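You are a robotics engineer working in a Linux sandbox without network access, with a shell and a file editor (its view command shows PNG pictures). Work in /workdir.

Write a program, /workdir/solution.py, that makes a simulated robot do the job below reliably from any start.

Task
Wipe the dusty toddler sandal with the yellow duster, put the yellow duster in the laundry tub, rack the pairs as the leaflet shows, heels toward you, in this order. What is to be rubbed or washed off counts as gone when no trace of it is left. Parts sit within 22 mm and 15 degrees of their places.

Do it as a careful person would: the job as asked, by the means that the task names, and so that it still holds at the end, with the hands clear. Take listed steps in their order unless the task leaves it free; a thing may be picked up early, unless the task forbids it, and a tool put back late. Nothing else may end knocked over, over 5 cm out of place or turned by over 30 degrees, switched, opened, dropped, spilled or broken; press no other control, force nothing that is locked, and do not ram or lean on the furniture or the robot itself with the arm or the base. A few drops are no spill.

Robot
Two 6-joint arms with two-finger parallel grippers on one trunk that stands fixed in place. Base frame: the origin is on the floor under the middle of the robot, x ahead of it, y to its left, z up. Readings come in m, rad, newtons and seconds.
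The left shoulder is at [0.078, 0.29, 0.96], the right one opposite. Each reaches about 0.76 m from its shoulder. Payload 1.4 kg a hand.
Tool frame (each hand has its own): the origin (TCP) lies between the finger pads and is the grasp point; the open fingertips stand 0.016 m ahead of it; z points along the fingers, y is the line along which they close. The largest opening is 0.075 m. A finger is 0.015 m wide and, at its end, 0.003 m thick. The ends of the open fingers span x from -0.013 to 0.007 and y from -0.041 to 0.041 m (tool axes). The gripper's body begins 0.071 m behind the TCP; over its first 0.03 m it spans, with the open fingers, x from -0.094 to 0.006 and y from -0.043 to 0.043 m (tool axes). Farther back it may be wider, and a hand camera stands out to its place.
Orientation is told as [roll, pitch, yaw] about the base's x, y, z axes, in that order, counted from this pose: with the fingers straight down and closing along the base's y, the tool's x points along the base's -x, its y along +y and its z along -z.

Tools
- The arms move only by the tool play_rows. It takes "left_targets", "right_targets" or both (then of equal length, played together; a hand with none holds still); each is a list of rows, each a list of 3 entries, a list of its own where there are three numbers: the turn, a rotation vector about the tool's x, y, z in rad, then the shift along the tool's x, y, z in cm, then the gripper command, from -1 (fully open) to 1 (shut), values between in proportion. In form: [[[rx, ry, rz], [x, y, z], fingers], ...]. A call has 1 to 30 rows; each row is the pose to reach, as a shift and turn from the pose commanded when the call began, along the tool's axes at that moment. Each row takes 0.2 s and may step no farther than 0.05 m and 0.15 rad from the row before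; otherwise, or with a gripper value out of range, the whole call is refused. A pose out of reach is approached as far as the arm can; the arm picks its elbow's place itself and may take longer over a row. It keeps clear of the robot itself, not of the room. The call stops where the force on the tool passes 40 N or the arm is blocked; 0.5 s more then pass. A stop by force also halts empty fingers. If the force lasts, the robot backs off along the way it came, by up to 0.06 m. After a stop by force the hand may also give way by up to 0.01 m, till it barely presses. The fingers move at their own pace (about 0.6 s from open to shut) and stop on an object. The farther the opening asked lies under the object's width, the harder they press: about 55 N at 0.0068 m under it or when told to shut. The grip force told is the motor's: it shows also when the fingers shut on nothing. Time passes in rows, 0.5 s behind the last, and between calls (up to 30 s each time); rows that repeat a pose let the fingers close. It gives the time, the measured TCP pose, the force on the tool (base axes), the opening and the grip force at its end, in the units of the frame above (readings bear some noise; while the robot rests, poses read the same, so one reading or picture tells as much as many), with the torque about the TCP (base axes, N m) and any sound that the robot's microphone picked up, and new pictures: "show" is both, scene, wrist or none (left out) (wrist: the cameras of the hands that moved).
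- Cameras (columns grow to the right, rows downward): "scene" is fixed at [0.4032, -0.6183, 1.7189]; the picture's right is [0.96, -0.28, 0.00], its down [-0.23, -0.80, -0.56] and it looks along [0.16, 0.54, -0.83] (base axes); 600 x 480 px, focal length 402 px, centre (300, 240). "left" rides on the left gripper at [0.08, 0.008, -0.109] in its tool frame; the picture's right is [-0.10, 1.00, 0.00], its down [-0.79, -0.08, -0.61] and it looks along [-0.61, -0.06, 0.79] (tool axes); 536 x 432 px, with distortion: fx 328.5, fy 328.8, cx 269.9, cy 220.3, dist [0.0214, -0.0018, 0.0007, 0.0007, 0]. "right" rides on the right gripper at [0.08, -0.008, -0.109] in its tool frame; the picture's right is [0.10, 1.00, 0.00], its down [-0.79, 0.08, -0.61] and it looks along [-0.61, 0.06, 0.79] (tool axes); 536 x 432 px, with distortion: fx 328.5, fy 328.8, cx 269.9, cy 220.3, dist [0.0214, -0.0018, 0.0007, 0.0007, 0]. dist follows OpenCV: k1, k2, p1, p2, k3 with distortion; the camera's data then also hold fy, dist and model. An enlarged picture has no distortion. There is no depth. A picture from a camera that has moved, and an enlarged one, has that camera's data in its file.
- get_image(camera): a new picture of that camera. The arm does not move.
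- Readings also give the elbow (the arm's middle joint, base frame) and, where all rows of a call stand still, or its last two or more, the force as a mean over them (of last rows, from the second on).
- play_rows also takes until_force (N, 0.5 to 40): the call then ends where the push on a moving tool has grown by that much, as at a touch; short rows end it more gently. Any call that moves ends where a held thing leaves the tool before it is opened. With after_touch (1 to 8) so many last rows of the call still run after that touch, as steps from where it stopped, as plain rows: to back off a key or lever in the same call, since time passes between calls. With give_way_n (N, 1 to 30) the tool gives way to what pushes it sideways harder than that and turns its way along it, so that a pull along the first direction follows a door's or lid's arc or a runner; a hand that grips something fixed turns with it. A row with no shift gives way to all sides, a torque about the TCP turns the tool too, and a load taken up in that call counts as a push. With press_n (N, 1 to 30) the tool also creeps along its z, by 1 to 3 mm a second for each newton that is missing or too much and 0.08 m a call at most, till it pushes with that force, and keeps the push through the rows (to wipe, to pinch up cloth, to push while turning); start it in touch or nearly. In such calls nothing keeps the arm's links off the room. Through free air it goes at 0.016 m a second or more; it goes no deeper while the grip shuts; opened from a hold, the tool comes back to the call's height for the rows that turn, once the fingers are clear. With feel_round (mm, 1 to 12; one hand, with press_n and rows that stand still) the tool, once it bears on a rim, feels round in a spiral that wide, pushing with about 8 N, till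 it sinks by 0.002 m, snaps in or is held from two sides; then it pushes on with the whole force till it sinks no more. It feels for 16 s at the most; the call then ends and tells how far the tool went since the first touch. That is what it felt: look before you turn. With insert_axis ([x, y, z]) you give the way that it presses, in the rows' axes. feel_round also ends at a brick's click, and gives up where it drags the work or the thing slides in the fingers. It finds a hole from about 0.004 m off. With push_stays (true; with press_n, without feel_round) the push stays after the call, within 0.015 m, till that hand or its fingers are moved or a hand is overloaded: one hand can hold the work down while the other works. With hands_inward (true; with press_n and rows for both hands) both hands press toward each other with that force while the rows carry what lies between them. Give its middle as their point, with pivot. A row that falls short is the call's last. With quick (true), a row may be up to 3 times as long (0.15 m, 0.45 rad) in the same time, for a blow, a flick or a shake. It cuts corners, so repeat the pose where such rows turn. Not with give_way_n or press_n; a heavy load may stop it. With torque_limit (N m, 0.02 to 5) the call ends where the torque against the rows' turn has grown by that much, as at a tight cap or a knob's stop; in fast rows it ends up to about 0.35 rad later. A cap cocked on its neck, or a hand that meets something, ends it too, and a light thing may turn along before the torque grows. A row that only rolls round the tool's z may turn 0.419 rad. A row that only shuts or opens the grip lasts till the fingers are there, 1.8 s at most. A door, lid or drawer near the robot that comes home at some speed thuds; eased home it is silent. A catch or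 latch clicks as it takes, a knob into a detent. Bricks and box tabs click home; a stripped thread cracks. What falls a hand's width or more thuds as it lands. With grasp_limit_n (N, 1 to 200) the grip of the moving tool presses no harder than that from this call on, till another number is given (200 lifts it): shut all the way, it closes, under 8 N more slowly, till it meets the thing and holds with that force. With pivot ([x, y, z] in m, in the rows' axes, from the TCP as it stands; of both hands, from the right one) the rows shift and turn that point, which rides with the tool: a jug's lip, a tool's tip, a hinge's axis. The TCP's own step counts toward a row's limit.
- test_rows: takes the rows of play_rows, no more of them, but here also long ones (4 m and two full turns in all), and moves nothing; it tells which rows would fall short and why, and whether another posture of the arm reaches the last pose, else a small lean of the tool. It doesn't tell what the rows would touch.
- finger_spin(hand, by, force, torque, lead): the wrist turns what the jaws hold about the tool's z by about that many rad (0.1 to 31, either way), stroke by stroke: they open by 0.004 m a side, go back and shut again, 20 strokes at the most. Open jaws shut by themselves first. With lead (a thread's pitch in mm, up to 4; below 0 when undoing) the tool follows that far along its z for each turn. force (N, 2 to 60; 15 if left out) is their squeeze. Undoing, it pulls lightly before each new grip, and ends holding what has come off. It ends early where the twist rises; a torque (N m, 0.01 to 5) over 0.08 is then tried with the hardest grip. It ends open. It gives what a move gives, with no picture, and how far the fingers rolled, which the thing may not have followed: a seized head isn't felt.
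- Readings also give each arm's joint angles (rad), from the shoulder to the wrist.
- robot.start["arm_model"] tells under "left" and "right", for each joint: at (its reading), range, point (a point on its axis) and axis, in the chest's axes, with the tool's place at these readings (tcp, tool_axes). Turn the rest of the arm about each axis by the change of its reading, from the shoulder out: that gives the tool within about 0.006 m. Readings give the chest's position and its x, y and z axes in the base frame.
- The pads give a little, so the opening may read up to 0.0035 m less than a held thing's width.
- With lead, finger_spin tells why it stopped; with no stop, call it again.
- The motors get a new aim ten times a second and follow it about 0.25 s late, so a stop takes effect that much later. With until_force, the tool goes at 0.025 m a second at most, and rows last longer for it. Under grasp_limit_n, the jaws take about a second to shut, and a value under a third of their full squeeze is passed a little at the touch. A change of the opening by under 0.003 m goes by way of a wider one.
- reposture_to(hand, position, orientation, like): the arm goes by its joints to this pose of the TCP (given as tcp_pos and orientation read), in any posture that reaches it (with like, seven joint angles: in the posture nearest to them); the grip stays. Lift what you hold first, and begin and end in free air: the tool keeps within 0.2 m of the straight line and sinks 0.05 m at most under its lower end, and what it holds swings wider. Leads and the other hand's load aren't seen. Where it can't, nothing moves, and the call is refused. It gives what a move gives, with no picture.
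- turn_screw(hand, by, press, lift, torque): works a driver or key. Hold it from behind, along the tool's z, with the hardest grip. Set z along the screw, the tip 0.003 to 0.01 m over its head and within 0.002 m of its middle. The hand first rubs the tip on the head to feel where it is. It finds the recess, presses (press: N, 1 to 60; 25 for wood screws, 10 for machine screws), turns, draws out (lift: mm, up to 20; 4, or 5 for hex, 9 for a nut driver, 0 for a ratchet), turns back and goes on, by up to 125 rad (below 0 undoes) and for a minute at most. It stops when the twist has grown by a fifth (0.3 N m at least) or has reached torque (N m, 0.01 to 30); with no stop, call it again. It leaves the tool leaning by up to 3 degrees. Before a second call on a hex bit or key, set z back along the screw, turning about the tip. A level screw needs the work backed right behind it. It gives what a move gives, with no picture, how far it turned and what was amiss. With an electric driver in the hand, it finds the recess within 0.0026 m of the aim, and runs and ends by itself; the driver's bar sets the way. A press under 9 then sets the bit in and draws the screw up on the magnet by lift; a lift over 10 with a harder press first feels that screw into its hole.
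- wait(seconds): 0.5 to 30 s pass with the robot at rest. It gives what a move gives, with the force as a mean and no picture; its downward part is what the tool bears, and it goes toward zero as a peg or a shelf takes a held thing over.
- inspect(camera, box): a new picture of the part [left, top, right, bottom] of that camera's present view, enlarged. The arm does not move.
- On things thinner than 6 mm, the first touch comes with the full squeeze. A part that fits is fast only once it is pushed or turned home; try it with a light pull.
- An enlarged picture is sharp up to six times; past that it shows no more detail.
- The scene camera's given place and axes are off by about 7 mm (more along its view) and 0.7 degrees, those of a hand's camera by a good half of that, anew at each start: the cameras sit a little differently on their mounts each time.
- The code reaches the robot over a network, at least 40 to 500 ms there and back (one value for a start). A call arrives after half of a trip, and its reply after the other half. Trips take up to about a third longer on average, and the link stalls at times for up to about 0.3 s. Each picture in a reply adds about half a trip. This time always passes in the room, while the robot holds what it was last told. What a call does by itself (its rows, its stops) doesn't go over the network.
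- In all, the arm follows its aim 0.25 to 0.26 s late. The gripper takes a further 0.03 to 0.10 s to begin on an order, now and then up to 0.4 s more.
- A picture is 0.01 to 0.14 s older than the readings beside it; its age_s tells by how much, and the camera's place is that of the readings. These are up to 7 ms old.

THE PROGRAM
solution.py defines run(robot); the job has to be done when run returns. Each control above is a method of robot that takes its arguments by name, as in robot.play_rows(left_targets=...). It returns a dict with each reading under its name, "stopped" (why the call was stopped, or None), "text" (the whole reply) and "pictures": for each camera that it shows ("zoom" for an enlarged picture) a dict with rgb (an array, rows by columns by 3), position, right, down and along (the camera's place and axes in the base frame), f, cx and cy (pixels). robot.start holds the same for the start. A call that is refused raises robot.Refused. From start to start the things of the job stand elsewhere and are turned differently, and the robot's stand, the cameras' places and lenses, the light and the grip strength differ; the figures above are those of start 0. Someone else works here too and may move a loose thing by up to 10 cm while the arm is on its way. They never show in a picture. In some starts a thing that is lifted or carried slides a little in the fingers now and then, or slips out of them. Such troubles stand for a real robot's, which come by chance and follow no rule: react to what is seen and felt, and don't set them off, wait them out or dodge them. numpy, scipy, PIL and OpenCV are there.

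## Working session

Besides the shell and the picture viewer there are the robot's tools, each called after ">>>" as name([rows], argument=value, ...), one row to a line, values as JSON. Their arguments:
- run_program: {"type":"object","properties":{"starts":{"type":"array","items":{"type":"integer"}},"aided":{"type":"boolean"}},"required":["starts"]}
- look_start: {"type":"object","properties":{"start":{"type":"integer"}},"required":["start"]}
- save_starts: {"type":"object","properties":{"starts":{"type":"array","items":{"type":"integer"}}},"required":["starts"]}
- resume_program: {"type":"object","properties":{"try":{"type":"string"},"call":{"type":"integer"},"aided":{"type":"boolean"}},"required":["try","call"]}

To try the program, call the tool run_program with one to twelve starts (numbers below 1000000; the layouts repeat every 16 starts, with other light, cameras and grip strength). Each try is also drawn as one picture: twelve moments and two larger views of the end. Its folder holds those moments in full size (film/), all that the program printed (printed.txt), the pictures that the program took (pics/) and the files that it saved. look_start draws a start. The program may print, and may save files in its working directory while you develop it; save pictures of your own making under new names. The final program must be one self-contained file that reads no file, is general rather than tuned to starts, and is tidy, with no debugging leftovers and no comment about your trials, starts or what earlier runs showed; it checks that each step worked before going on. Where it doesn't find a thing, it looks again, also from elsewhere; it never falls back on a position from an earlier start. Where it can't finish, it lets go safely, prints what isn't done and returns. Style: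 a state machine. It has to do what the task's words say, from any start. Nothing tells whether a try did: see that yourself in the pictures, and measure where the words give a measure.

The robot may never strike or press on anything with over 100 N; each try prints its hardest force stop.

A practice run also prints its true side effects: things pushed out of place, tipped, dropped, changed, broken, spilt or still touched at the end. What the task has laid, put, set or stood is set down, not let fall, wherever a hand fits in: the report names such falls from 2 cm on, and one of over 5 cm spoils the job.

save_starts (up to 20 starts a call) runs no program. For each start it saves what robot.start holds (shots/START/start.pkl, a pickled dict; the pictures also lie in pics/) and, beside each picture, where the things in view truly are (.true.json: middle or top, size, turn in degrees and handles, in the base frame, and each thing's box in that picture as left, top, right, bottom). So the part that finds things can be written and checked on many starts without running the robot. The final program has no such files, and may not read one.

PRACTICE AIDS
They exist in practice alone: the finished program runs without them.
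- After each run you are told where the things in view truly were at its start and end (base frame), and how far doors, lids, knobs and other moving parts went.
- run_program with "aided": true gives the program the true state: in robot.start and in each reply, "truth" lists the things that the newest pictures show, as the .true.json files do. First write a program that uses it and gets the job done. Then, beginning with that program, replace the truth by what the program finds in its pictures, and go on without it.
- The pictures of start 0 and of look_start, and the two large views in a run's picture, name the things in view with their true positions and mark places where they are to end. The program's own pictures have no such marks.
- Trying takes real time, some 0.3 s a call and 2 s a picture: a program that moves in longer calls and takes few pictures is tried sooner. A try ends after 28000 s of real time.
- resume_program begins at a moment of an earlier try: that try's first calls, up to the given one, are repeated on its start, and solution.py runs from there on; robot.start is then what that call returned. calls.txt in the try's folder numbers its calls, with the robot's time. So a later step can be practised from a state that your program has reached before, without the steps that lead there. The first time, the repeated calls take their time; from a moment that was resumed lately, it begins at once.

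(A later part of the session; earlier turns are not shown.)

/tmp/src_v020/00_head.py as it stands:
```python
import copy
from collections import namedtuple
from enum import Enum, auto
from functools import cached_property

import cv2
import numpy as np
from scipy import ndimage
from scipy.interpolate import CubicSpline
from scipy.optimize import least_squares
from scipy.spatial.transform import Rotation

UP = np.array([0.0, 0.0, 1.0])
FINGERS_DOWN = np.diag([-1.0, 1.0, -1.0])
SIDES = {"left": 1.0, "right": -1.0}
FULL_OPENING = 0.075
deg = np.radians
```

```bash
cd /workdir; cat src/00_head.py src/05_things.py src/10_geometry.py src/20_shapes.py
```

```text
import copy
from collections import namedtuple
from contextlib import suppress
from enum import Enum, auto
from functools import cached_property

import cv2
import numpy as np
from scipy import ndimage
from scipy.interpolate import CubicSpline
from scipy.optimize import least_squares
from scipy.spatial.transform import Rotation

UP = np.array([0.0, 0.0, 1.0])
FINGERS_DOWN = np.diag([-1.0, 1.0, -1.0])
SIDES = {"left": 1.0, "right": -1.0}
FULL_OPENING = 0.075
deg = np.radians


# ---------------------------------------------------------------- the things of the job

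TABLE = 0.74
RACK_TOP = 0.04

# A kind of shoe: curves round it from the sole up (see ring), the colours between them, its straps (see arch),
# its most telling colour, and how high above the sole the fingers take it.
Kind = namedtuple("Kind", "rings bands straps colour grip_height")
KINDS = {
    "clog": Kind(
        [(-67, 70, 22, 22, 26, 24, 0, 0, 0, 0, 4),
         (-71, 71, 24, 25, 28, 26, 11, 12, 12, 13, 15),
         (-70, 66, 23, 24, 27, 26, 21, 20, 22, 27, 31),
         (-71, 46, 21, 23, 25, 24, 25, 25, 27, 37, 43),
         (-68, 24, 21, 23, 22, 20, 25, 26, 25, 33, 49)],
        ["pink", "pink", "pink", "pink", "lining"], [], "pink", 0.025),
    "sandal": Kind(
        [(-69, 69, 22, 21, 26, 25, 0, 0, 0, 0, 3),
         (-73, 72, 22, 22, 28, 24, 5, 6, 6, 6, 8),
         (-72, 72, 23, 23, 27, 26, 14, 15, 12, 10, 15),
         (-72, 70, 22, 22, 25, 23, 17, 17, 14, 12, 15)],
        ["tan", "tan", "footbed", "footbed"],
        [((6, 25, 12, 47), (25, 29, 12, 44)), ((33, 28, 13, 37), (50, 26, 13, 33))], "pink", 0.016),
    "trainer": Kind(
        [(-71, 67, 23, 20, 24, 20, 1, 0, 0, 1, 8),
         (-74, 73, 24, 22, 25, 23, 9, 8, 7, 9, 12),
         (-71, 72, 22, 19, 24, 23, 25, 22, 16, 11, 15),
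         (-71, 65, 21, 19, 22, 20, 38, 36, 32, 26, 27),
         (-68, 27, 20, 18, 18, 12, 57, 50, 48, 46, 45),
         (-66, -9, 18, 19, 18, 15, 65, 58, 54, 56, 60),
         (-61, -12, 14, 17, 14, 12, 70, 60, 55, 58, 65)],
        ["white", "white", "blue", "blue", "blue", "blue", "black"], [], "blue", 0.04),
    "slip-on": Kind(
        [(-70, 68, 22, 19, 24, 20, 1, 0, 0, 1, 7),
         (-73, 72, 22, 20, 24, 22, 14, 18, 13, 11, 13),
         (-70, 66, 21, 19, 21, 20, 30, 28, 25, 22, 23),
         (-69, 34, 18, 18, 17, 13, 46, 43, 38, 34, 36),
         (-67, 9, 16, 18, 15, 12, 52, 46, 43, 41, 41),
         (-63, 7, 15, 16, 13, 11, 54, 46, 44, 41, 41)],
        ["black", "red", "red", "red", "red", "black"], [], "red", 0.03),
}

# The leaflet's steps in their order: kind, foot (1 left, -1 right), place to the left of the rack's middle.
LEAFLET = [("clog", 1, 0.255), ("clog", -1, 0.185), ("sandal", 1, 0.108), ("sandal", -1, 0.038),
           ("trainer", 1, -0.038), ("trainer", -1, -0.108), ("slip-on", 1, -0.185), ("slip-on", -1, -0.255)]

# Colours in logarithmic red-green and blue-green contrast and brightness:
# hue (degrees), saturation, its spread, spread across the hue, brightness, its spread.
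COLOURS = {
    "pink": (22, 0.26, 0.09, 0.04, 5.0, 0.5), "lining": (24, 0.32, 0.11, 0.03, 5.0, 0.45),
    "red": (12, 0.47, 0.11, 0.04, 4.3, 0.7), "blue": (121, 0.20, 0.07, 0.03, 4.1, 0.7),
    "footbed": (130, 0.13, 0.06, 0.025, 5.0, 0.4), "white": (-20, 0.03, 0.05, 0.035, 4.9, 0.6),
    "black": (20, 0.03, 0.07, 0.04, 3.3, 0.6), "tan": (-60, 0.33, 0.12, 0.07, 4.3, 0.8),
    "wood": (-27, 0.44, 0.18, 0.05, 4.7, 0.45), "aqua": (154, 0.5, 0.2, 0.06, 4.6, 0.6),
    "yellow": (-82, 2.0, 0.6, 0.12, 4.3, 0.5), "dust": (-65, 0.15, 0.1, 0.025, 5.1, 0.35),
    "table": (0, 0.0, 0.025, 0.028, 4.8, 0.6),
}
HUES = {name: number for number, name in enumerate(COLOURS)}


# ---------------------------------------------------------------- geometry

def turn(vector):
    return Rotation.from_rotvec(vector).as_matrix()


def turn_vector(matrix):
    return Rotation.from_matrix(matrix).as_rotvec()


def about(axis, angle):
    """Rotation matrices about base axis 0, 1 or 2, for one angle or an array of them."""
    c, s = np.cos(angle), np.sin(angle)
    i, j = (axis + 1) % 3, (axis + 2) % 3
    m = np.zeros(np.shape(angle) + (3, 3))
    m[..., axis, axis] = 1
    m[..., i, i], m[..., j, j], m[..., j, i], m[..., i, j] = c, c, s, -s
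    return m


def attitude(yaw, tilt, lean=0.0):
    """Tool axes: fingers down, leaned sideways, tilted forward, then turned to the yaw."""
    return about(2, yaw) @ about(1, -tilt) @ about(0, lean) @ FINGERS_DOWN


def wrap(angle):
    return (angle + np.pi) % (2 * np.pi) - np.pi


def grid(*axes):
    """All combinations of the values along the axes, one to a row."""
    return np.stack(np.meshgrid(*axes, indexing="ij"), -1).reshape(-1, len(axes))


def span(half, step):
    n = int(round(half / step))
    return np.arange(-n, n + 1) * step


def placed(points, pose):
    """Points of a thing's own frame, for the thing standing at pose (x, y, z, heading)."""
    pose = np.asarray(pose, float)
    return points @ np.swapaxes(about(2, pose[..., 3]), -1, -2) + pose[..., None, :3]


def spot(point, pose):
    return placed(np.array([point], float), pose)[..., 0, :]


def unplaced(points, pose):
    return (points - pose[:3]) @ about(2, pose[3])


LEAST_BEND = 0.25


class Kinematics:
    """Closed-form model of one arm.

    A posture holds: azimuth, rise of the upper arm, elbow bend, wrist bend, wrist swing, roll.
    """

    def __init__(self, model, chest):
        used = [0, 1, 3, 4, 5, 6]
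        points = np.array(model["point"])[used] + chest
        axes = np.array(model["axis"])[used]
        tcp, tool = np.array(model["tcp"]) + chest, np.array(model["tool_axes"]).T
        along = np.linalg.lstsq(np.stack([axes[4], -axes[5]], 1), points[5] - points[4], rcond=None)[0]
        wrist = points[4] + along[0] * axes[4]
        self.base = np.array([points[0, 0], points[0, 1], points[1, 2]])
        self.offset = np.linalg.norm(points[1] - self.base)
        self.links = [np.linalg.norm(b - a) for a, b in
                      ((points[1], points[2]), (points[2], points[3]), (points[3], wrist))]
        self.wrist = tool.T @ (wrist - tcp)
        room = np.array(model["range"])[used] - np.array(model["at"])[used, None]
        now = self.posture(tcp, tool)
        self.low, self.high = now + room[:, 0], now + room[:, 1]
        self.low[0], self.high[0] = -deg(100), deg(100)
        self.low[1], self.high[1] = now[1] - room[1, 1], now[1] - room[1, 0]
        self.low[2] = LEAST_BEND
        for joint in (4, 5):
            self.high[joint] = (room[joint, 1] - room[joint, 0]) / 2
            self.low[joint] = -self.high[joint]

    def posture(self, position, axes):
        """The postures for tool poses; for those that are too far, with the elbow at its straightest."""
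        upper, fore, hand = self.links
        wrist = position + axes @ self.wrist - self.base
        azimuth = np.arctan2(wrist[..., 1], wrist[..., 0])
        m = about(2, -azimuth) @ axes @ FINGERS_DOWN
        tilt = np.arctan2(-m[..., 0, 2], m[..., 2, 2])
        swing = -np.arcsin(np.clip(m[..., 1, 2], -1, 1))
        roll = np.arctan2(m[..., 1, 0], m[..., 1, 1])
        out = np.hypot(wrist[..., 0], wrist[..., 1]) - self.offset - hand * np.sin(tilt)
        high = wrist[..., 2] + hand * np.cos(tilt)
        reach = np.hypot(out, high)
        bend = np.arccos(np.clip((reach ** 2 - upper ** 2 - fore ** 2) / (2 * upper * fore), -1, np.cos(LEAST_BEND)))
        rise = np.arctan2(high, out) + np.arctan2(fore * np.sin(bend), upper + fore * np.cos(bend))
        posture = np.stack([azimuth, rise, bend, rise - bend - tilt + np.pi / 2, swing, roll], -1)
        return posture

    def slack(self, position, axes):
        """The least room (rad) that any joint has left at these tool poses; with none they are out of reach."""
        posture = self.posture(position, axes)
        return np.minimum(posture - self.low, self.high - posture).min(-1)

    def chain(self, posture):
        """Shoulder, elbow, wrist joint, wrist centre and TCP of postures, and the tool's axes."""
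        azimuth, rise, bend, wrist_bend, swing, roll = np.moveaxis(np.asarray(posture), -1, 0)
        out = about(2, azimuth)[..., 0]
        joints = [self.base + self.offset * out]
        for length, slope in zip(self.links, (rise, rise - bend, rise - bend - wrist_bend)):
            joints.append(joints[-1] + length * (np.cos(slope)[..., None] * out + np.sin(slope)[..., None] * UP))
        tilt = rise - bend - wrist_bend + np.pi / 2
        axes = about(2, azimuth) @ about(1, -tilt) @ about(0, swing) @ about(2, roll) @ FINGERS_DOWN
        joints.append(joints[-1] - axes @ self.wrist)
        return np.stack(joints, -2), axes

    def pose(self, posture):
        joints, axes = self.chain(posture)
        return joints[..., -1, :], axes

    def sweep(self, start, end):
        """Tool poses on the way from one posture to another, all joints moving evenly and within their limits."""
        return self.pose(np.linspace(start, end, 41).clip(self.low + 0.02, self.high - 0.02))


# ---------------------------------------------------------------- what the things look like

def covered(view, points, triangles, gap=0.004):
    """Which points lie behind one of the triangles, as the camera sees them."""
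    at, depth = view.project(points)
    corners, far = view.project(np.swapaxes(triangles, 0, 1))
    low, high, nearest = corners.min(0).T, corners.max(0).T, far.min(0)
    near = np.flatnonzero((high[0] > at[:, 0].min()) & (low[0] < at[:, 0].max()) & (high[1] > at[:, 1].min())
                          & (low[1] < at[:, 1].max()) & (nearest > 0.02))
    p, t = np.nonzero((at[:, :1] >= low[0, near]) & (at[:, :1] <= high[0, near]) & (at[:, 1:] >= low[1, near])
                      & (at[:, 1:] <= high[1, near]) & (nearest[near] < depth[:, None] - gap))
    arms = corners[:, near[t]] - at[p]
    b, c = arms[[1, 2, 0]], arms[[2, 0, 1]]
    share = b[..., 0] * c[..., 1] - b[..., 1] * c[..., 0]
    share /= share.sum(0) + 1e-9
    hit = (share.min(0) > -1e-4) & ((share * far[:, near[t]]).sum(0) < depth[p] - gap)
    return np.bincount(p[hit], minlength=len(points)) > 0


class Shape:
    """A surface of four-cornered faces. Each sheet is a grid of points with a colour for each band."""

    def __init__(self, sheets):
        points, faces, colours, count = [], [], [], 0
        for sheet, bands in sheets:
            index = count + np.arange(sheet[..., 0].size).reshape(sheet.shape[:2])
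            faces.append(np.stack([index[:-1, :-1], index[:-1, 1:], index[1:, 1:], index[1:, :-1]], -1).reshape(-1, 4))
            colours += [band for band in bands for _ in range(sheet.shape[1] - 1)]
            points.append(sheet.reshape(-1, 3))
            count += index.size
        self.points = np.vstack(points)
        self.radius = np.linalg.norm(self.points, axis=1).max()
        _, kept, same = np.unique(self.points.round(6) + 0.0, axis=0, return_index=True, return_inverse=True)
        self.faces = kept[same.ravel()][np.vstack(faces)]
        self.colours = np.array([HUES[colour] for colour in colours])
        corners = self.points[self.faces]
        self.middles = corners.mean(1)
        self.normals = np.cross(corners[:, 2] - corners[:, 0], corners[:, 3] - corners[:, 1]) / 2
        self.triangles = np.vstack([corners[:, :3], corners[:, [0, 2, 3]]])
        sides = {}
        for number, face in enumerate(self.faces):
            for pair in zip(face, np.roll(face, 1)):
                if pair[0] != pair[1]:
                    sides.setdefault(tuple(sorted(pair)), []).append(number)
        self.edges = np.array(list(sides))
        self.sides = np.array([(f[0], f[-1]) for f in sides.values()])
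        unit = self.normals / (np.linalg.norm(self.normals, axis=1, keepdims=True) + 1e-12)
        first, second = self.sides.T
        self.sharp = ((first == second) | (self.colours[first] != self.colours[second])
                      | ((unit[first] * unit[second]).sum(1) < 0.1)) & (self.colours[first] != HUES["table"])

    def marks(self, view, pose, others):
        """What shows of the shape at this pose: faces with their shares of the picture, and edges."""
        rays = unplaced(view.eye, pose) - self.middles
        facing = (rays * self.normals).sum(1) / np.linalg.norm(rays, axis=1) ** 3
        outline = facing[self.sides[:, 0]] * facing[self.sides[:, 1]] < 0
        edges = self.edges[self.sharp | outline]
        points = placed(np.vstack([self.middles, self.points[edges].mean(1)]), pose)
        free = view.shows(points)
        if not free.any():
            return np.zeros(0, int), np.zeros(0), edges[:0]
        shown = ~covered(view, points, placed(self.triangles, pose))
        free &= shown & ~covered(view, points, others)
        count = len(facing)
        area = np.abs(facing) / (np.abs(facing) * shown[:count]).sum()
        return np.flatnonzero(free[:count]), area[free[:count]], edges[free[count:]]

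    @cached_property
    def field(self):
        """Distances from the shape, taken as solid down to the ground: a grid's corner, its step, the values."""
        low, high = self.points.min(0) - 0.06, self.points.max(0) + 0.06
        low[2] = 0
        step = max(0.002, (high - low).max() / 240)
        size = np.ceil((high - low) / step).astype(int)
        tops = np.full(size[:2], -1, np.float32)
        corners = self.points[self.faces]
        for face in corners[np.argsort(corners[..., 2].max(1))]:
            cv2.fillConvexPoly(tops, ((face - low) / step).round().astype(np.int32)[:, 1::-1].copy(), face[:, 2].max())
        above = np.arange(size[2]) * step > np.where(tops > 0, tops, -1)[..., None]
        return low, step, (ndimage.distance_transform_edt(above) * step).astype(np.float32)

    def distance(self, points):
        low, step, values = self.field
        index = np.clip(((points - low) / step + 0.5).astype(int), 0, np.array(values.shape) - 1)
        return values[index[..., 0], index[..., 1], index[..., 2]]


def ring(back, front, *sizes, count=28):
    """A closed curve round a shoe, from its ends, four half widths and five heights (mm, heel to toe)."""
    angle = np.linspace(0, 2 * np.pi, count + 1)
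    along = (1 - np.cos(angle)) / 2
    stations = np.array([0.15, 0.4, 0.65, 0.85])
    width = CubicSpline(stations, sizes[:4] / (2 * np.sqrt(stations * (1 - stations))))(np.clip(along, 0.05, 0.95))
    height = CubicSpline(np.linspace(0, 1, 5), sizes[4:])(along)
    return np.stack([back + along * (front - back), -np.sin(angle) * width, height], -1) / 1000


def arch(along, half_width, foot, top):
    angle = np.linspace(0, np.pi, 11)
    return np.stack([np.full(11, along), half_width * np.cos(angle),
                     foot + (top - foot) * np.abs(np.sin(angle)) ** 0.8], -1) / 1000


def shoe_shape(kind, foot):
    """The surface of a shoe, toe along x. A left shoe (foot 1) curves to the right, its mate to the left."""
    rings = np.array([ring(*row) for row in kind.rings])
    sheets = [(np.concatenate([rings, rings[-1:] * [1, 0, 1]]), kind.bands)]
    sheets += [(np.array([arch(*back), arch(*front)]), ["pink"]) for back, front in kind.straps]
    curve = CubicSpline(np.linspace(-0.075, 0.075, 6), np.array([0.3, 0.2, 1.2, 1.1, -1.0, -2.1]) / 1000)
    for sheet, _ in sheets:
        sheet[..., 1] += foot * curve(sheet[..., 0])
    return Shape(sheets)


def rack_shape():
    def band(profile, colour):
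        return np.array([[(x, y, z) for x in np.linspace(-0.086, 0.075, 5)] for y, z in profile]), [colour]

    sheets = [band([(y - 0.0145, RACK_TOP), (y + 0.0145, RACK_TOP)], "wood") for y in span(0.285, 0.285 / 8)]
    for end in (1, -1):
        sheets.append(band([(end * 0.2995, RACK_TOP), (end * 0.2995, 0.031)], "wood"))
        sheets.append(band([(end * 0.3, 0.0), (end * 0.33, 0.0)], "table"))
    rail = ((0.075, RACK_TOP), (0.075, 0.062), (0.086, 0.062), (0.086, RACK_TOP))
    return Shape(sheets + [(np.array([[(x, y, z) for y in span(0.3, 0.05)] for x, z in rail]), ["wood"] * 3)])


def tub_shape():
    angle = np.linspace(0, 2 * np.pi, 41)
    outline = np.stack([np.cos(angle), np.sin(angle), 0 * angle], -1)
    outline /= (outline ** 14).sum(1, keepdims=True) ** (1 / 14)
    levels = ((0.95, 0.0), (1.0, 0.044), (0.93, 0.004), (0.5, 0.004), (0.0, 0.004))
    return Shape([(np.array([outline * [0.097, 0.09, 0] * size + z * UP for size, z in levels]), ["aqua"] * 4)])


def block_shape(half_length, half_width, height, colour):
    """A rounded block, for things that only have to be kept clear of."""
    angle = np.linspace(0, 2 * np.pi, 25)
    outline = np.stack([np.cos(angle), np.sin(angle), 0 * angle], -1)
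    outline *= [half_length, half_width, 0] / (outline ** 4).sum(1, keepdims=True) ** 0.25
    return Shape([(np.array([outline, outline + height * UP, 0 * outline + height * UP]), [colour] * 2)])
```

```bash
cd /workdir; cat src/30_vision.py
```

```text
# ---------------------------------------------------------------- reading pictures

NOTHING = np.zeros((0, 3, 3))


class View:
    """A picture and the camera that took it."""

    def __init__(self, picture):
        rgb, self.f = np.ascontiguousarray(picture["rgb"]), float(picture["f"])
        self.centre = np.array([picture["cx"], picture["cy"]], float)
        self.eye = np.array(picture["position"], float)
        self.axes = Rotation.from_matrix(np.stack([picture[k] for k in ("right", "down", "along")], 1)).as_matrix()
        self.size = np.array(rgb.shape[1::-1])
        if picture.get("dist") is not None:
            lens = np.array([[self.f, 0, self.centre[0]], [0, picture["fy"], self.centre[1]], [0, 0, 1]])
            rgb = cv2.undistort(rgb, lens, np.array(picture["dist"]))
        self.rgb, self.slopes = rgb, {}
        red, green, blue = np.moveaxis(np.log(cv2.GaussianBlur(rgb.astype(np.float32), (0, 0), 0.7) + 12), -1, 0)
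        self.tones = np.stack([red - green, blue - green, (red + green + blue) / 3], -1)
        tones = self.tones[::4, ::4].reshape(-1, 3)
        grey = tones[(np.abs(tones[:, :2]).max(1) < 0.15) & (tones[:, 2] < 5.5)]
        if len(grey) > 200:
            self.tones[..., :2] -= np.median(grey[:, :2], 0)
        self.likeness = self.colour_likeness()
        self.yellow = ndimage.binary_opening((self.likeness[HUES["yellow"]] > 0.5) & (self.tones[..., 1] < -0.7))
        self.hidden = cv2.dilate(self.yellow.astype(np.uint8), np.ones((5, 5)))
        self.pivot = self.eye

    def project(self, points):
        local = (points - self.eye) @ self.axes
        depth = np.maximum(local[..., 2], 0.01)
        return self.centre + self.f * local[..., :2] / depth[..., None], depth

    def shows(self, points):
        at = self.project(points)[0].round().astype(int)
        inside = np.clip(at, 8, self.size - 9)
        return (at == inside).all(-1) & (self.hidden[inside[..., 1], inside[..., 0]] == 0)

    def onto(self, pixels, height):
        """Where the rays through these pixels meet a level plane."""
        rays = np.concatenate([(pixels - self.centre) / self.f, np.ones_like(pixels[..., :1])], -1) @ self.axes.T
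        return self.eye + rays * ((height - self.eye[2]) / np.minimum(rays[..., 2], -1e-3))[..., None]

    def scale(self, point):
        return self.f / self.project(point)[1]

    def swayed(self, sway):
        """The same picture from a camera shifted by sway[:3] and turned by sway[3:] about the pivot."""
        other, tip = copy.copy(self), turn(sway[3:])
        other.eye, other.axes = self.pivot + sway[:3] + tip @ (self.eye - self.pivot), tip @ self.axes
        return other

    def unswayed(self, points, sways):
        """Where the points would have to be to look as they do from each of the swayed cameras."""
        return self.pivot + (points - self.pivot - sways[:, None, :3]) @ turn(sways[:, 3:])

    def hide(self, triangles=NOTHING, balls=()):
        """Leave out of all matching what lies behind these triangles and balls (x, y, z, radius)."""
        for corners in self.project(triangles)[0].round().astype(np.int32):
            cv2.fillConvexPoly(self.hidden, corners, 1)
        for ball in balls:
            at = self.project(ball[:3])[0].clip(-1e6, 1e6).round().astype(int)
            cv2.circle(self.hidden, at.tolist(), int(ball[3] * self.scale(ball[:3])), 1, -1)

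    def colour_likeness(self):
        """For each pixel and colour, how much it speaks for (up to 1) or against (down to -1) that colour."""
        red, blue, light = np.moveaxis(self.tones, -1, 0).copy()
        odds = []
        for hue, saturation, spread, across, brightness, bright_spread in COLOURS.values():
            c, s = float(np.cos(deg(hue))), float(np.sin(deg(hue)))
            off = 1 + (((c * red + s * blue - saturation) / spread) ** 2 + ((c * blue - s * red) / across) ** 2
                       + ((light - brightness) / bright_spread) ** 2) / 6
            odds.append(0.01 + 1 / (spread * across * bright_spread * np.sqrt(off) * (off * off) ** 2))
        odds = np.array(odds)
        usual = (odds[HUES["table"]] + odds.mean(0)) / 2
        odds[HUES["footbed"]] += odds[HUES["dust"]]
        glare = self.rgb.min(2) > 240
        return np.clip(np.log(odds / usual) / 2.5, -1, 1) * (1 - 0.8 * glare.astype(np.float32))

    def colour(self, points, colours):
        """The likeness of the pixels at these points to the colours with these numbers."""
        at = self.project(points)[0].round().astype(int)
        inside = np.clip(at, 0, self.size - 1)
        return self.likeness[colours, inside[..., 1], inside[..., 0]] * (at == inside).all(-1)

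    def edge(self, at, normals, blur):
        """How clearly (0 to 1) an edge with this normal runs through each pixel position."""
        level = max(0, int(round(2 * np.log2(blur / 0.7))))
        if level not in self.slopes:
            blur = 0.7 * 2 ** (level / 2)
            tones = cv2.GaussianBlur(self.tones * np.float32([2.2, 2.2, 1.7]), (0, 0), blur * 0.8) * (blur / 8)
            dx, dy = cv2.Sobel(tones, -1, 1, 0), cv2.Sobel(tones, -1, 0, 1)
            self.slopes[level] = np.stack([(dx * dx).sum(2), (dx * dy).sum(2), (dy * dy).sum(2)], -1)
        xx, xy, yy = np.moveaxis(cv2.remap(self.slopes[level], at.astype(np.float32), None, cv2.INTER_LINEAR), -1, 0)
        across = xx * normals[:, 0] ** 2 + 2 * xy * normals[:, 0] * normals[:, 1] + yy * normals[:, 1] ** 2
        clear = np.maximum(np.sqrt(np.abs(across)) - np.sqrt(np.abs(xx + yy - across)), 0)
        return clear / (clear + 0.06)


Fit = namedtuple("Fit", "pose colour edges share")


def merit(fit):
    return fit.colour + 2 * fit.edges


class Pattern:
    """What a shape at a pose shows in a view, behind the triangles of other things."""

    def __init__(self, view, shape, pose, others=NOTHING):
        faces, self.areas, edges = shape.marks(view, pose, others)
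        self.middles, self.colours = shape.middles[faces], shape.colours[faces]
        ends = view.project(placed(shape.points, pose))[0][edges]
        run = ends[:, 1] - ends[:, 0]
        self.lengths = np.linalg.norm(run, axis=1) + 1e-6
        self.normals = run[:, ::-1] * [-1, 1] / self.lengths[:, None]
        self.points = shape.points[edges].mean(1)
        self.usable = len(edges) > 10 and self.areas.sum() > 0.1
        self.scale = np.median(view.scale(placed(self.points, pose))) if self.usable else 0.0

    def match(self, view, put, blur):
        """How well colours and edges (blurred by so many metres) agree with the picture, where `put` takes them."""
        colour = view.colour(put(self.middles), self.colours) @ self.areas
        edges = view.edge(view.project(put(self.points))[0], self.normals, blur * self.scale) @ self.lengths
        return colour, edges / self.lengths.sum()

    def rate(self, view, pose):
        if not self.usable:
            return Fit(pose, 0.0, 0.0, 0.0)
        colour, edges = self.match(view, lambda points: placed(points, pose[None]), 0.0007)
        return Fit(pose, colour[0] / self.areas.sum(), edges[0], self.areas.sum())

    def pulls(self, view, at, reach):
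        """For each piece of edge, the way (mm) to the nearest clear edge in the picture, and its weight."""
        per_mm, steps = self.scale / 1000, span(reach, reach / 12)
        clear = view.edge(at + (steps * per_mm)[:, None, None] * self.normals, self.normals, 0.25 * reach * per_mm)
        best = (clear * np.exp(-1.4 * (steps / reach) ** 2)[:, None]).argmax(0)
        trust = clear[best, np.arange(len(best))] ** 2 / (1 + (3 * steps[best] / reach) ** 2)
        return steps[best], np.minimum(self.lengths / per_mm, 12) / 15 * trust


def patterns(view, shapes, poses, others=NOTHING):
    solids = [placed(shape.triangles, pose) for shape, pose in zip(shapes, poses)]
    return [Pattern(view, shape, pose, np.vstack([others] + solids[:i] + solids[i + 1:]))
            for i, (shape, pose) in enumerate(zip(shapes, poses))]


def near_colour(view, colour, places, radius):
    """Those of a grid of places (rows, columns, xyz) that have a patch of the colour within the radius."""
    patch = ndimage.uniform_filter(view.colour(places + 0.03 * UP, HUES[colour]), 3) > 0.35
    step = np.linalg.norm(places[1, 0, :2] - places[0, 0, :2])
    return places[(ndimage.distance_transform_edt(~patch) * step <= radius) & view.shows(places) & patch.any()]


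def search(view, shape, places, headings, others=NOTHING, count=6, apart=0.025):
    """The best rough matches of a shape among these places (x, y, z) and headings, no two of them alike."""
    found = [np.zeros((0, 5))]
    tiles = np.floor(places[:, :2] / 0.09)
    for tile in np.unique(tiles, axis=0):
        part = places[(tiles == tile).all(1)]
        for heading in headings:
            pattern = Pattern(view, shape, np.r_[part.mean(0), heading], others)
            if pattern.usable:
                poses = np.c_[part, np.full(len(part), heading)]
                colour, edges = pattern.match(view, lambda points: placed(points, poses), 0.0035)
                found.append(np.c_[poses, colour + 2 * edges])
    found, best = np.vstack(found), []
    while len(best) < count and len(found):
        best.append(found[found[:, 4].argmax(), :4])
        found = found[(np.linalg.norm(found[:, :3] - best[-1][:3], axis=1) > apart)
                      | (np.cos(found[:, 3] - best[-1][3]) < 0.7)]
    return best


def adjust(view, shapes, poses, gives, sway_give, sway=np.zeros(6), others=NOTHING, reaches=(7, 5, 4, 3, 2, 1.5)):
    """Pull the edges of shapes onto those of the picture, looking so many mm far in turn; gives the sway and the fits.

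    Each shape's outline may shift by about its entry in `gives`, and the camera may sway by about `sway_give`.
    """
    stiffness = np.concatenate([sway_give] + [[give, give, give / shape.radius] for shape, give in zip(shapes, gives)]) ** -2.0
    state = np.r_[sway, np.zeros(3 * len(shapes))]
    free = np.eye(4)[[0, 1, 3]]
    for number, reach in enumerate((*reaches, None)):
        camera, now = view.swayed(state[:6]), np.reshape(poses, (-1, 4)) + state[6:].reshape(-1, 3) @ free
        if number % 3 == 0 or reach is None:
            seen = patterns(camera, shapes, now, others)
        if reach is None:
            return state[:6], [pattern.rate(camera, pose) for pattern, pose in zip(seen, now)]
        normal, pull = np.diag(stiffness), -stiffness * state
        cameras = [view.swayed(state[:6] + 1e-4 * unit) for unit in np.eye(6)]
        for i, pattern in enumerate(seen):
            if pattern.usable:
                points = placed(pattern.points, now[i])
                at = camera.project(points)[0]
                moved = [other.project(points)[0] for other in cameras]
                moved += list(camera.project(placed(pattern.points, now[i] + 1e-4 * free))[0])
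                slopes = ((np.array(moved) - at) * pattern.normals).sum(2) * 1e7 / pattern.scale
                ways, weights = pattern.pulls(camera, at, reach)
                index = np.r_[0:6, 6 + 3 * i:9 + 3 * i]
                normal[np.ix_(index, index)] += (slopes * weights) @ slopes.T
                pull[index] += (slopes * weights) @ ways
        state += np.linalg.solve(normal, pull)


def refine(view, shape, pose, others=NOTHING, reaches=(7, 5, 4, 3, 2, 1.5), give=0.03):
    """The fit of one shape near a pose, in the picture of a camera whose place is taken as given."""
    return adjust(view, [shape], [pose], [give], np.full(6, 1e-6), others=others, reaches=reaches)[1][0]


def locate(view, shape, pose, others):
    """The best fit of a shape within a few centimetres of a pose, however it is turned."""
    places = pose[:3] + grid(span(0.03, 0.005), span(0.03, 0.005), [0])
    starts = [pose] + search(view, shape, places, pose[3] + deg(np.arange(0, 360, 15)), others, 4, 0.012)
    return max((refine(view, shape, start, others) for start in starts), key=merit)


def rough_sway(view, shapes, poses, sway_give):
    """About how far a camera is swayed from its given place, going by things at known poses."""
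    random = np.random.default_rng(0)
    seen = [(pattern, pose) for pattern, pose in zip(patterns(view, shapes, poses), poses) if pattern.usable]
    sways = np.vstack([np.zeros(6), random.normal(size=(1500, 6)) * sway_give * 1.3])
    for blur, scatter in ((0.006, 0.35), (0.004, 0.2), (0.0025, 0.0)):
        scores = -0.01 * ((sways / sway_give) ** 2).sum(1)
        for pattern, pose in seen:
            colour, edges = pattern.match(view, lambda points: view.unswayed(placed(points, pose), sways), blur)
            scores += (colour / pattern.areas.sum() + 2 * edges) * min(1, pattern.lengths.sum() / 500)
        best = sways[np.argsort(-scores)[:20]]
        sways = np.vstack([best, np.repeat(best, 30, 0) + random.normal(size=(600, 6)) * sway_give * scatter])
    return best[0]


def finger_cover(position, axes, width):
    """Triangles that stand for what the gripper hides from its own camera."""
    finger = np.array([(0.005, 0.002, 0.019), (-0.005, -0.001, 0.018), (-0.085, 0.0, -0.062), (0.007, 0.034, -0.062)])
    both = [(finger + [0, width / 2, 0]) * [1, side, 1] for side in (1, -1)]
    body = np.array([(0.007, 0.08, -0.06), (0.007, -0.08, -0.06), (-0.09, -0.08, -0.06), (-0.09, 0.08, -0.06)])
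    return position + np.array([quad[corners] for quad in both + [body] for corners in ([0, 1, 2], [0, 2, 3])]) @ axes.T


def mount_error(view, position, axes, width):
    """How far (tool axes) a hand's camera sits from its given place, going by the fingers' edges in its picture."""
    lines = np.array([[(-45.5, 1.5, -29), (-5.5, 0, 16.5)], [(4.5, 3, 16.5), (6.5, 7, -14)], [(6.5, 7, -14), (6.5, 23, -51)]])
    lines = lines[[0, 0, 1, 2]] / 1000 + [0, width / 2, 0]
    lines = np.vstack([lines, lines * [1, -1, 1]])
    along = np.linspace(0.08, 0.92, 8)[:, None, None]
    points = position + (lines[:, 0] + along * (lines[:, 1] - lines[:, 0])).reshape(-1, 3) @ axes.T
    run = np.tile(np.diff(view.project(position + lines @ axes.T)[0], axis=1)[:, 0], (8, 1))
    normals = run[:, ::-1] * [-1, 1] / np.linalg.norm(run, axis=1, keepdims=True)
    errors = grid(span(0.008, 0.001), span(0.009, 0.0005), span(0.006, 0.001))
    clear = view.edge(view.project(points - (errors @ axes.T)[:, None])[0], normals, 1.4).mean(1)
    return errors[(clear - 1000 * (errors ** 2).sum(1)).argmax()]
```

```bash
cd /workdir; cat src/40_scene.py src/50_arm.py
```

```text
# ---------------------------------------------------------------- where the things are

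class Trouble(Exception):
    """A step did not go as it should."""


class Thing:
    """A thing's shape and its pose (x, y, z, heading) as the scene camera has it; None while not known.

    `last_fit` is how it showed in the last survey. While it is `doubtful`, it needs a close look.
    """

    def __init__(self, name, shape):
        self.name, self.shape = name, shape
        self.put(None)

    def put(self, pose, doubtful=False):
        self.pose, self.doubtful, self.last_fit = pose, doubtful, None

    @property
    def solid(self):
        return placed(self.shape.triangles, self.pose)

    def distance(self, points):
        return self.shape.distance(unplaced(points, self.pose))


class Shoe(Thing):
    """Until it is `told` from its mate, a shoe's pose may be that of the mate."""

    def __init__(self, kind, foot, place):
        super().__init__(f"{'left' if foot > 0 else 'right'} {kind}", shoe_shape(KINDS[kind], foot))
        self.kind, self.foot, self.place = KINDS[kind], foot, place
        self.held, self.told, self.reseated = False, False, 0


def apart(pose, other):
    """How far two poses are from each other, counting a turn by what it does 5 cm from the middle."""
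    return max(np.linalg.norm(pose[:2] - other[:2]), 0.05 * abs(wrap(pose[3] - other[3])))


class Scene:
    """Finds the things of the job in pictures, and keeps track of them."""

    def __init__(self, robot):
        self.robot = robot
        self.camera = View(robot.start["pictures"]["scene"])
        self.rack, self.tub = Thing("rack", rack_shape()), Thing("tub", tub_shape())
        self.leaflet = Thing("leaflet", block_shape(0.1, 0.36, 0.26, "white"))
        self.duster = Thing("duster", block_shape(0.06, 0.06, 0.03, "yellow"))
        self.shoes = [Shoe(*step) for step in LEAFLET]
        self.sandal = None
        self.cloth = np.zeros((0, 3))
        self.ground = np.zeros((0, 2))
        self.cover = np.zeros((0, 4))
        self.views = []

    def known(self, *but):
        """The things with a modelled look whose poses are known."""
        return [t for t in (self.rack, self.tub, *self.shoes) if t.pose is not None and t not in but]

    def obstacles(self, *but):
        return self.known(*but) + [t for t in (self.leaflet, self.duster) if t.pose is not None and t not in but]

    def solids(self, *but):
        return np.vstack([NOTHING] + [thing.solid for thing in self.known(*but)])

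    def missing(self):
        return [shoe for shoe in self.shoes if shoe.pose is None and not shoe.held]

    def pair(self, shoe):
        return [mate for mate in self.shoes if mate.kind is shoe.kind]

    def goal(self, shoe):
        return np.r_[spot((-0.0034, shoe.place, RACK_TOP), self.rack.pose), self.rack.pose[3]]

    def near_goal(self, shoe, shift=0.018, twist=deg(12)):
        if shoe.pose is None:
            return False
        miss = shoe.pose - self.goal(shoe)
        return np.linalg.norm(miss[:3]) < shift and abs(wrap(miss[3])) < twist

    def racked(self, shoe):
        """Whether a shoe stands well at its place, or well enough once it has been set right twice."""
        return self.near_goal(shoe) if shoe.reseated >= 2 else self.near_goal(shoe, 0.012, deg(7))

    def floor(self, points):
        """The height of what bears a thing at these places: the rack, the tub or the table."""
        height = np.full(points.shape[:-1], TABLE)
        for thing, half, top in ((self.rack, (0.086, 0.3), RACK_TOP), (self.tub, (0.09, 0.083), 0.004)):
            if thing.pose is not None:
                height[(np.abs(unplaced(points, thing.pose)[..., :2]) < half).all(-1)] += top
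        return height

    def on_table(self, points):
        """Which of the points lie among the places where things have stood, and so surely over the table."""
        sides = np.roll(self.ground, -1, 0) - self.ground
        arms = points[..., None, :2] - self.ground
        return (sides[:, 0] * arms[..., 1] - sides[:, 1] * arms[..., 0] >= 0).all(-1)

    def places(self, xs, ys):
        """A grid of places given in the rack's axes, each at the height of what lies there."""
        places = placed(grid(xs, ys, [0.0]), self.rack.pose)
        places[:, 2] = self.floor(places)
        return places.reshape(len(xs), len(ys), 3)

    def vacant(self, points, margin):
        free = np.ones(len(points), bool)
        for shoe in self.known(self.rack, self.tub):
            free &= shoe.distance(points) > margin
        return free

    def zoom(self, points):
        """An enlarged picture of the part of the scene that holds these points, without what the arms cover."""
        at, full = self.camera.project(points)[0], self.camera.size
        size = np.ceil(full * np.clip((np.ptp(at, axis=0) / full).max(), 1 / 7, 1)).astype(int)
        corner = np.clip((at.min(0) + at.max(0) - size) / 2, 0, full - size).astype(int)
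        reply = self.robot.inspect(camera="scene", box=[*corner.tolist(), *(corner + size).tolist()])
        view = View(reply["pictures"]["zoom"])
        view.hide(balls=self.cover)
        return view

    def close_up(self, pose):
        return self.zoom(pose[:3] + grid([-0.09, 0.09], [-0.09, 0.09], [0.0, 0.05]))

    def best_view(self, pose):
        return min(self.views, key=lambda view: np.abs(view.project(pose[:3] + 0.02 * UP)[0] / view.size - 0.5).max())

    def survey(self, cover):
        """Look at the whole table past the balls that cover the arms; note the things that look changed."""
        self.cover = cover
        if self.rack.pose is None:
            self.find_rack()
        self.views = [self.zoom(placed(grid([-0.3, 0.08], [-0.06 * end, 0.6 * end], [0.0, 0.07]), self.rack.pose))
                      for end in (1, -1)]
        self.follow_rack()
        self.find_duster(self.views)
        for thing in self.known(self.rack):
            fit = refine(self.best_view(thing.pose), thing.shape, thing.pose, self.solids(thing))
            if fit.share > 0.5:
                before = thing.last_fit or fit
                thing.doubtful |= merit(fit) < merit(before) - 0.5 or merit(fit) > 1.3 and apart(fit.pose, before.pose) > 0.012
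                thing.last_fit = fit
        if self.tub.pose is None or self.tub.doubtful:
            self.find_tub(self.views)

    def find_rack(self):
        view = View(self.robot.get_image(camera="scene")["pictures"]["scene"])
        xs, ys = np.arange(0.35, 1.0, 0.008), span(0.45, 0.008)
        places = near_colour(view, "wood", grid(xs, ys, [TABLE]).reshape(len(xs), -1, 3), 0.01)
        starts = search(view, self.rack.shape, places, deg(span(24, 3)), count=4, apart=0.02)
        fit = max((refine(view, self.rack.shape, pose) for pose in starts), key=merit, default=None)
        if fit is None or merit(fit) < 1.4:
            raise Trouble("the rack is not to be seen")
        self.rack.pose, self.leaflet.pose = fit.pose, None

    def follow_rack(self):
        """Fit the rack in both views. Its slats repeat, so the poses one slat to each side are tried too."""
        tries = []
        for slats in (0, 1, -1):
            start = np.r_[spot((0, 0.0356 * slats, 0), self.rack.pose), self.rack.pose[3]]
            fits = [refine(view, self.rack.shape, start, self.solids(self.rack)) for view in self.views]
            tries.append(np.average([np.r_[fit.pose, merit(fit)] for fit in fits], 0, [fit.share + 1e-6 for fit in fits]))
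            if self.leaflet.pose is not None and apart(tries[0], self.rack.pose) < 0.004:
                return
        best = max(tries, key=lambda row: row[4])
        if best[4] < 1.2:
            self.rack.pose = None
            raise Trouble("the rack is not where it was")
        self.rack.pose, self.leaflet.pose = best[:4], np.r_[spot((0.225, 0, 0), best[:4]), best[3]]

    def find_duster(self, views):
        """The duster is the largest yellow patch; `cloth` holds points of it."""
        patches = []
        for view in views:
            labels, count = ndimage.label(view.yellow)
            for label in np.flatnonzero(np.bincount(labels.ravel())[1:] > 80) + 1:
                pixels = np.argwhere(labels == label)[::3, ::-1].astype(float)
                height = np.median(self.floor(view.onto(pixels, TABLE + 0.03))) + 0.013
                points = view.onto(pixels, height)
                if np.linalg.norm(points.mean(0) - self.rack.pose[:3]) < 0.75:
                    patches.append((len(points) / view.scale(points.mean(0)) ** 2, points))
        self.cloth = max(patches, key=lambda patch: patch[0], default=(0, np.zeros((0, 3))))[1]
        self.duster.pose = np.r_[self.cloth.mean(0) - 0.013 * UP, 0.0] if len(self.cloth) else None

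    def find_tub(self, views):
        fits = []
        for view in views:
            places = near_colour(view, "aqua", self.places(span(0.3, 0.01), span(0.7, 0.01)), 0.07)
            starts = search(view, self.tub.shape, places[places[:, 2] == TABLE], deg(np.arange(-80, 91, 10)), count=4)
            fits += [refine(view, self.tub.shape, pose, self.solids(self.tub)) for pose in starts]
        fit = max((fit for fit in fits if fit.share > 0.3 and merit(fit) > 1.3), key=merit, default=None)
        self.tub.put(fit.pose if fit else self.tub.pose)

    def find_shoes(self, views):
        """Search for the missing shoes, taking the clearest first. Gives those that were found."""
        missing = self.missing()
        for shoe in missing:
            shoe.told &= not all(mate in missing for mate in self.pair(shoe))
        places = self.places(np.arange(-0.34, 0.2, 0.007), span(0.68, 0.007))
        for _ in range(2):
            fits = []
            for shoe in self.missing():
                if shoe.foot < 0 and self.pair(shoe)[0] in self.missing():
                    continue
                for view in views:
                    near = near_colour(view, shoe.kind.colour, places, 0.035)
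                    near = near[self.vacant(near, 0.012)]
                    starts = search(view, shoe.shape, near, deg(np.arange(0, 360, 15)), self.solids())
                    fits += [(refine(view, shoe.shape, pose, self.solids()), shoe.kind) for pose in starts]
            for fit, kind in sorted(fits, key=lambda pair: -merit(pair[0]) - 0.3 * pair[0].share):
                shoe = next((shoe for shoe in self.missing() if shoe.kind is kind), None)
                spine = placed(grid(span(0.05, 0.025), [0], [0.02]), fit.pose)
                if shoe and merit(fit) > 1.25 and fit.share > 0.35 and self.vacant(spine, 0.008).all():
                    shoe.put(fit.pose)
        return [shoe for shoe in missing if shoe.pose is not None]

    def search(self):
        """Find the missing shoes in the latest views of the scene camera, and fit each in a close-up."""
        for shoe in self.find_shoes(self.views):
            fit = locate(self.close_up(shoe.pose), shoe.shape, shoe.pose, self.solids(shoe))
            shoe.put(fit.pose, merit(fit) < 1.6 or fit.share < 0.6)

    def mark_ground(self):
        feet = [placed(thing.shape.points * 0.9, thing.pose)[:, :2] for thing in self.known()]
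        self.ground = cv2.convexHull(np.vstack(feet + [self.ground]).astype(np.float32))[:, 0]

    def dust(self, view, sandal):
        """How much yellower than the bare footbed its rear and its front half are; nan where they do not show."""
        def blueness(station, half_length, half_width):
            points = placed(grid(station + span(half_length, 0.001), span(half_width, 0.001), [0.0155]), sandal.pose)
            seen = view.shows(points) & ~covered(view, points, self.solids())
            at = view.project(points[seen])[0].round().astype(int)
            return np.mean(view.tones[at[:, 1], at[:, 0], :2] @ [-1, 1]) if seen.mean() > 0.4 else np.nan

        bare = np.fmax(blueness(-0.068, 0.002, 0.006), blueness(0.0, 0.003, 0.012))
        return bare - np.array([blueness(-0.05, 0.01, 0.014), blueness(-0.024, 0.009, 0.014)])

    def duster_in_tub(self, margin):
        inside = np.abs(unplaced(self.cloth, self.tub.pose)[:, :2]) < np.array([0.097, 0.09]) + margin
        return inside.all(1).mean() > 0.8

    def confirm(self, thing, cover):
        """Make sure that a thing is still where it was, if enough of it shows past the arms."""
        self.cover = cover
        fit = refine(self.close_up(thing.pose), thing.shape, thing.pose, self.solids(thing))
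        if fit.share > 0.3 and (merit(fit) < 1.1 or apart(fit.pose, thing.pose) > 0.015):
            thing.doubtful = True
            raise Trouble(f"the {thing.name} has moved")

    def leftness(self, view, shoe):
        """How much better a shoe's edges fit a left shoe's shape than a right one's."""
        nudges = grid(span(0.002, 0.001), span(0.003, 0.0005), span(0.004, 0.004), span(0.05, 0.01))
        poses = np.c_[placed(nudges[:, :3], shoe.pose), shoe.pose[3] + nudges[:, 3]]
        left, right = (Pattern(view, mate.shape, shoe.pose, self.solids(shoe)) for mate in self.pair(shoe))
        if not (left.usable and right.usable):
            return 0.0
        left, right = (seen.match(view, lambda points: placed(points, poses), 0.0007)[1].max() for seen in (left, right))
        return left - right

    def sight(self, arm, subject=None, just_seen=False):
        """Look through a hand's camera. Corrects the arm's place by the things in view, and fits the subject.

        A subject that has just been seen better stays where it is, unless the picture clearly says otherwise.
        Gives the corrected view and the fits of the things.
        """
        give = np.array([0.012, 0.012, 0.005, 0.035, 0.035, 0.035] if arm.mount is None else [0.004] * 3 + [0.02] * 3)
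        view = arm.photograph()
        things = [t for t in self.known(subject) if view.shows(placed(t.shape.middles, t.pose)).mean() > 0.1]
        shapes, poses = [t.shape for t in things], [t.pose for t in things]
        gives = [0.0005 if t is self.rack else 0.003 for t in things]
        unsure = [subject] if subject else []
        sway = rough_sway(view, shapes + [t.shape for t in unsure], poses + [t.pose for t in unsure], give)
        if subject:
            sway = adjust(view, shapes, poses, gives, give, sway, subject.solid)[0]
            camera, others = view.swayed(sway), self.solids(subject)
            fit, loose = locate(camera, subject.shape, subject.pose, others), 0.01
            if just_seen:
                kept = refine(camera, subject.shape, subject.pose, others, give=0.001)
                if merit(fit) < merit(kept) + min(0.45, 40 * apart(fit.pose, subject.pose)):
                    fit, loose = kept, 0.001
            shapes, poses, gives = shapes + [subject.shape], poses + [fit.pose], gives + [loose]
        sway, fits = adjust(view, shapes, poses, gives, give, sway, reaches=(5, 4, 3, 2, 2, 1.5))
        arm.correct(sway)
        return view.swayed(sway), dict(zip(things + unsure, fits))


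# ---------------------------------------------------------------- moving an arm

def hand_balls(opening):
    """The outside of a hand, as balls (x, y, z, radius in tool axes): fingers first, then body, wrist and camera."""
    finger = np.array([(5, 3, 16), (-7, 3, 16), (7, 5, 0), (-20, 4, 0), (7, 9, -15), (-32, 5, -15), (7, 14, -30),
                       (-45, 6, -30), (7, 23, -51), (-30, 16, -51), (-68, 8, -44), (-90, 8, -58), (7, 34, -60)]) / 1000
    finger = np.c_[finger + [0, opening / 2, 0], np.zeros(len(finger))]
    rest = np.array([(-10, 27, -85, 17), (-10, -27, -85, 17), (-78, 27, -85, 17), (-78, -27, -85, 17),
                     (-44, 0, -166, 50), (40, 0, -130, 12), (89, 8, -121, 20), (89, -8, -121, 20)]) / 1000
    return np.vstack([finger, finger * [1, -1, 1, 1], rest])


class Arm:
    """Plays tool paths and keeps the latest readings. All poses are as the scene camera has them.

    `offset` and `skew` lead there from the poses that the robot reads; `correct` brings them up to date.
    """

    def __init__(self, robot, side):
        self.robot, self.side = robot, side
        self.kin = Kinematics(robot.start["arm_model"][side], np.array(robot.start["chest position"]))
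        self.offset, self.skew, self.mount = np.zeros(3), np.eye(3), None
        self.read(robot.start)
        self.aim, self.aim_axes, self.opening = self.position, self.axes, self.width
        self.rest = self.kin.pose(np.array([SIDES[side] * 1.15, 1.5, 1.6, 1.45, 0.0, 0.0]))

    def read(self, reply):
        self.position = reply[self.side + "_tcp_pos"] + self.offset
        self.axes = self.skew @ Rotation.from_euler("xyz", reply[self.side + "_orientation"]).as_matrix() @ FINGERS_DOWN
        self.width = reply[self.side + "_gripper_width"]
        self.squeeze = reply[self.side + "_gripper_force"]
        self.pictures = reply.get("pictures")

    @property
    def parked(self):
        return np.linalg.norm(self.position - self.offset - self.rest[0]) < 0.04

    @property
    def holds_shoe(self):
        return self.opening == 0 and 0.034 < self.width < 0.056

    @property
    def holds_cloth(self):
        return self.opening == 0 and 0.0006 < self.width < 0.03

    def correct(self, sway):
        """The hand turns out to be shifted by sway[:3] and turned by sway[3:] from where it was taken to be."""
        shift, tip = sway[:3], turn(sway[3:])
        self.offset, self.position, self.aim = self.offset + shift, self.position + shift, self.aim + shift
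        self.skew, self.axes, self.aim_axes = tip @ self.skew, tip @ self.axes, tip @ self.aim_axes

    def view(self, picture):
        """A picture of this hand's camera, taken with open fingers, as a view from where the hand is taken to be."""
        view = View(picture)
        view.pivot = self.position - self.offset
        view = view.swayed(np.r_[self.offset, turn_vector(self.skew)])
        if self.mount is None:
            self.mount = mount_error(view, self.position, self.axes, self.width)
        view.eye, view.pivot = view.eye + self.axes @ self.mount, self.position
        view.hide(finger_cover(self.position, self.axes, self.width))
        return view

    def photograph(self):
        self.shift(np.zeros(3), show="wrist")
        return self.view(self.pictures[self.side])

    def slack(self, positions, axes):
        return self.kin.slack(positions - self.offset, self.skew.T @ axes)

    def balls(self, position, axes):
        """Balls that cover the whole arm, with the tool at this pose."""
        joints = self.kin.chain(self.kin.posture(position - self.offset, self.skew.T @ axes))[0] + self.offset
        links = np.linspace(joints[:3], joints[1:4], 7).reshape(-1, 3)
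        hand = hand_balls(self.width)
        return np.vstack([np.c_[links, np.full(len(links), 0.06)], np.c_[position + hand[:, :3] @ axes.T, hand[:, 3] + 0.02]])

    def sweep(self, start, end, end_axes):
        """The tool's poses from `start`, turned as it is now, to the end pose, all joints moving evenly."""
        positions, axes = self.kin.sweep(self.kin.posture(start - self.offset, self.skew.T @ self.aim_axes),
                                         self.kin.posture(end - self.offset, self.skew.T @ end_axes))
        return positions + self.offset, self.skew @ axes

    def follow(self, positions, axes, step=0.04, dwell=0, **options):
        """Pass through the poses in rows of about `step` metres, then stand for `dwell` rows."""
        positions = np.vstack([self.aim, positions])
        turns = Rotation.from_matrix(np.concatenate([self.aim_axes[None], axes]))
        legs = (turns[:-1].inv() * turns[1:]).as_rotvec()
        cost = np.maximum(np.linalg.norm(np.diff(positions, axis=0), axis=1) / step,
                          np.linalg.norm(legs, axis=1) / min(0.14, 5 * step))
        marks = np.r_[0, np.cumsum(cost + 1e-9)]
        count = max(1, int(np.ceil(marks[-1] - 1e-6)))
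        where = np.interp(np.linspace(0, marks[-1], count + 1)[1:], marks, np.arange(len(marks)))
        where = np.r_[where, [where[-1]] * dwell]
        leg = np.minimum(where.astype(int), len(legs) - 1)
        part = (where - leg)[:, None]
        positions = positions[leg] + part * (positions[leg + 1] - positions[leg])
        axes = (turns[leg] * Rotation.from_rotvec(part * legs[leg])).as_matrix()
        for first in range(0, len(where), 30):
            self.play(positions[first:first + 30], axes[first:first + 30], options)

    def play(self, positions, axes, options):
        fingers = float(np.clip(1 - 2 * self.opening / FULL_OPENING, -1, 1))
        shifts = 100 * (positions - self.aim) @ self.skew.T @ self.aim_axes
        turns = turn_vector(self.aim_axes.T @ axes)
        rows = [[by.tolist(), shift.tolist(), fingers] for by, shift in zip(turns, shifts)]
        reply = self.robot.play_rows(**{self.side + "_targets": rows}, **options)
        self.read(reply)
        self.aim, self.aim_axes = positions[-1], axes[-1]
        if reply["stopped"] or "out of reach" in reply["text"]:
            self.aim, self.aim_axes = self.position, self.axes
            raise Trouble(f"the {self.side} hand was stopped: {reply['stopped'] or 'out of reach'}")

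    def move(self, position, axes=None, **options):
        self.follow(np.array([position]), np.array([self.aim_axes if axes is None else axes]), **options)

    def shift(self, by, **options):
        self.move(self.aim + by, **options)

    def grip(self, opening, **options):
        self.opening = opening
        self.shift(np.zeros(3), dwell=2, **options)

    def settle(self, position, axes, within=0.002, tries=3):
        """Make up for what the soft joints lag, in free air. Tells how far off the tool stays."""
        for _ in range(tries):
            miss, twist = position - self.position, turn_vector(axes @ self.axes.T)
            if np.linalg.norm(miss) < within and np.linalg.norm(twist) < 12 * within:
                break
            self.move(self.aim + miss, turn(twist) @ self.aim_axes, step=0.005)
        return np.linalg.norm(position - self.position)
```

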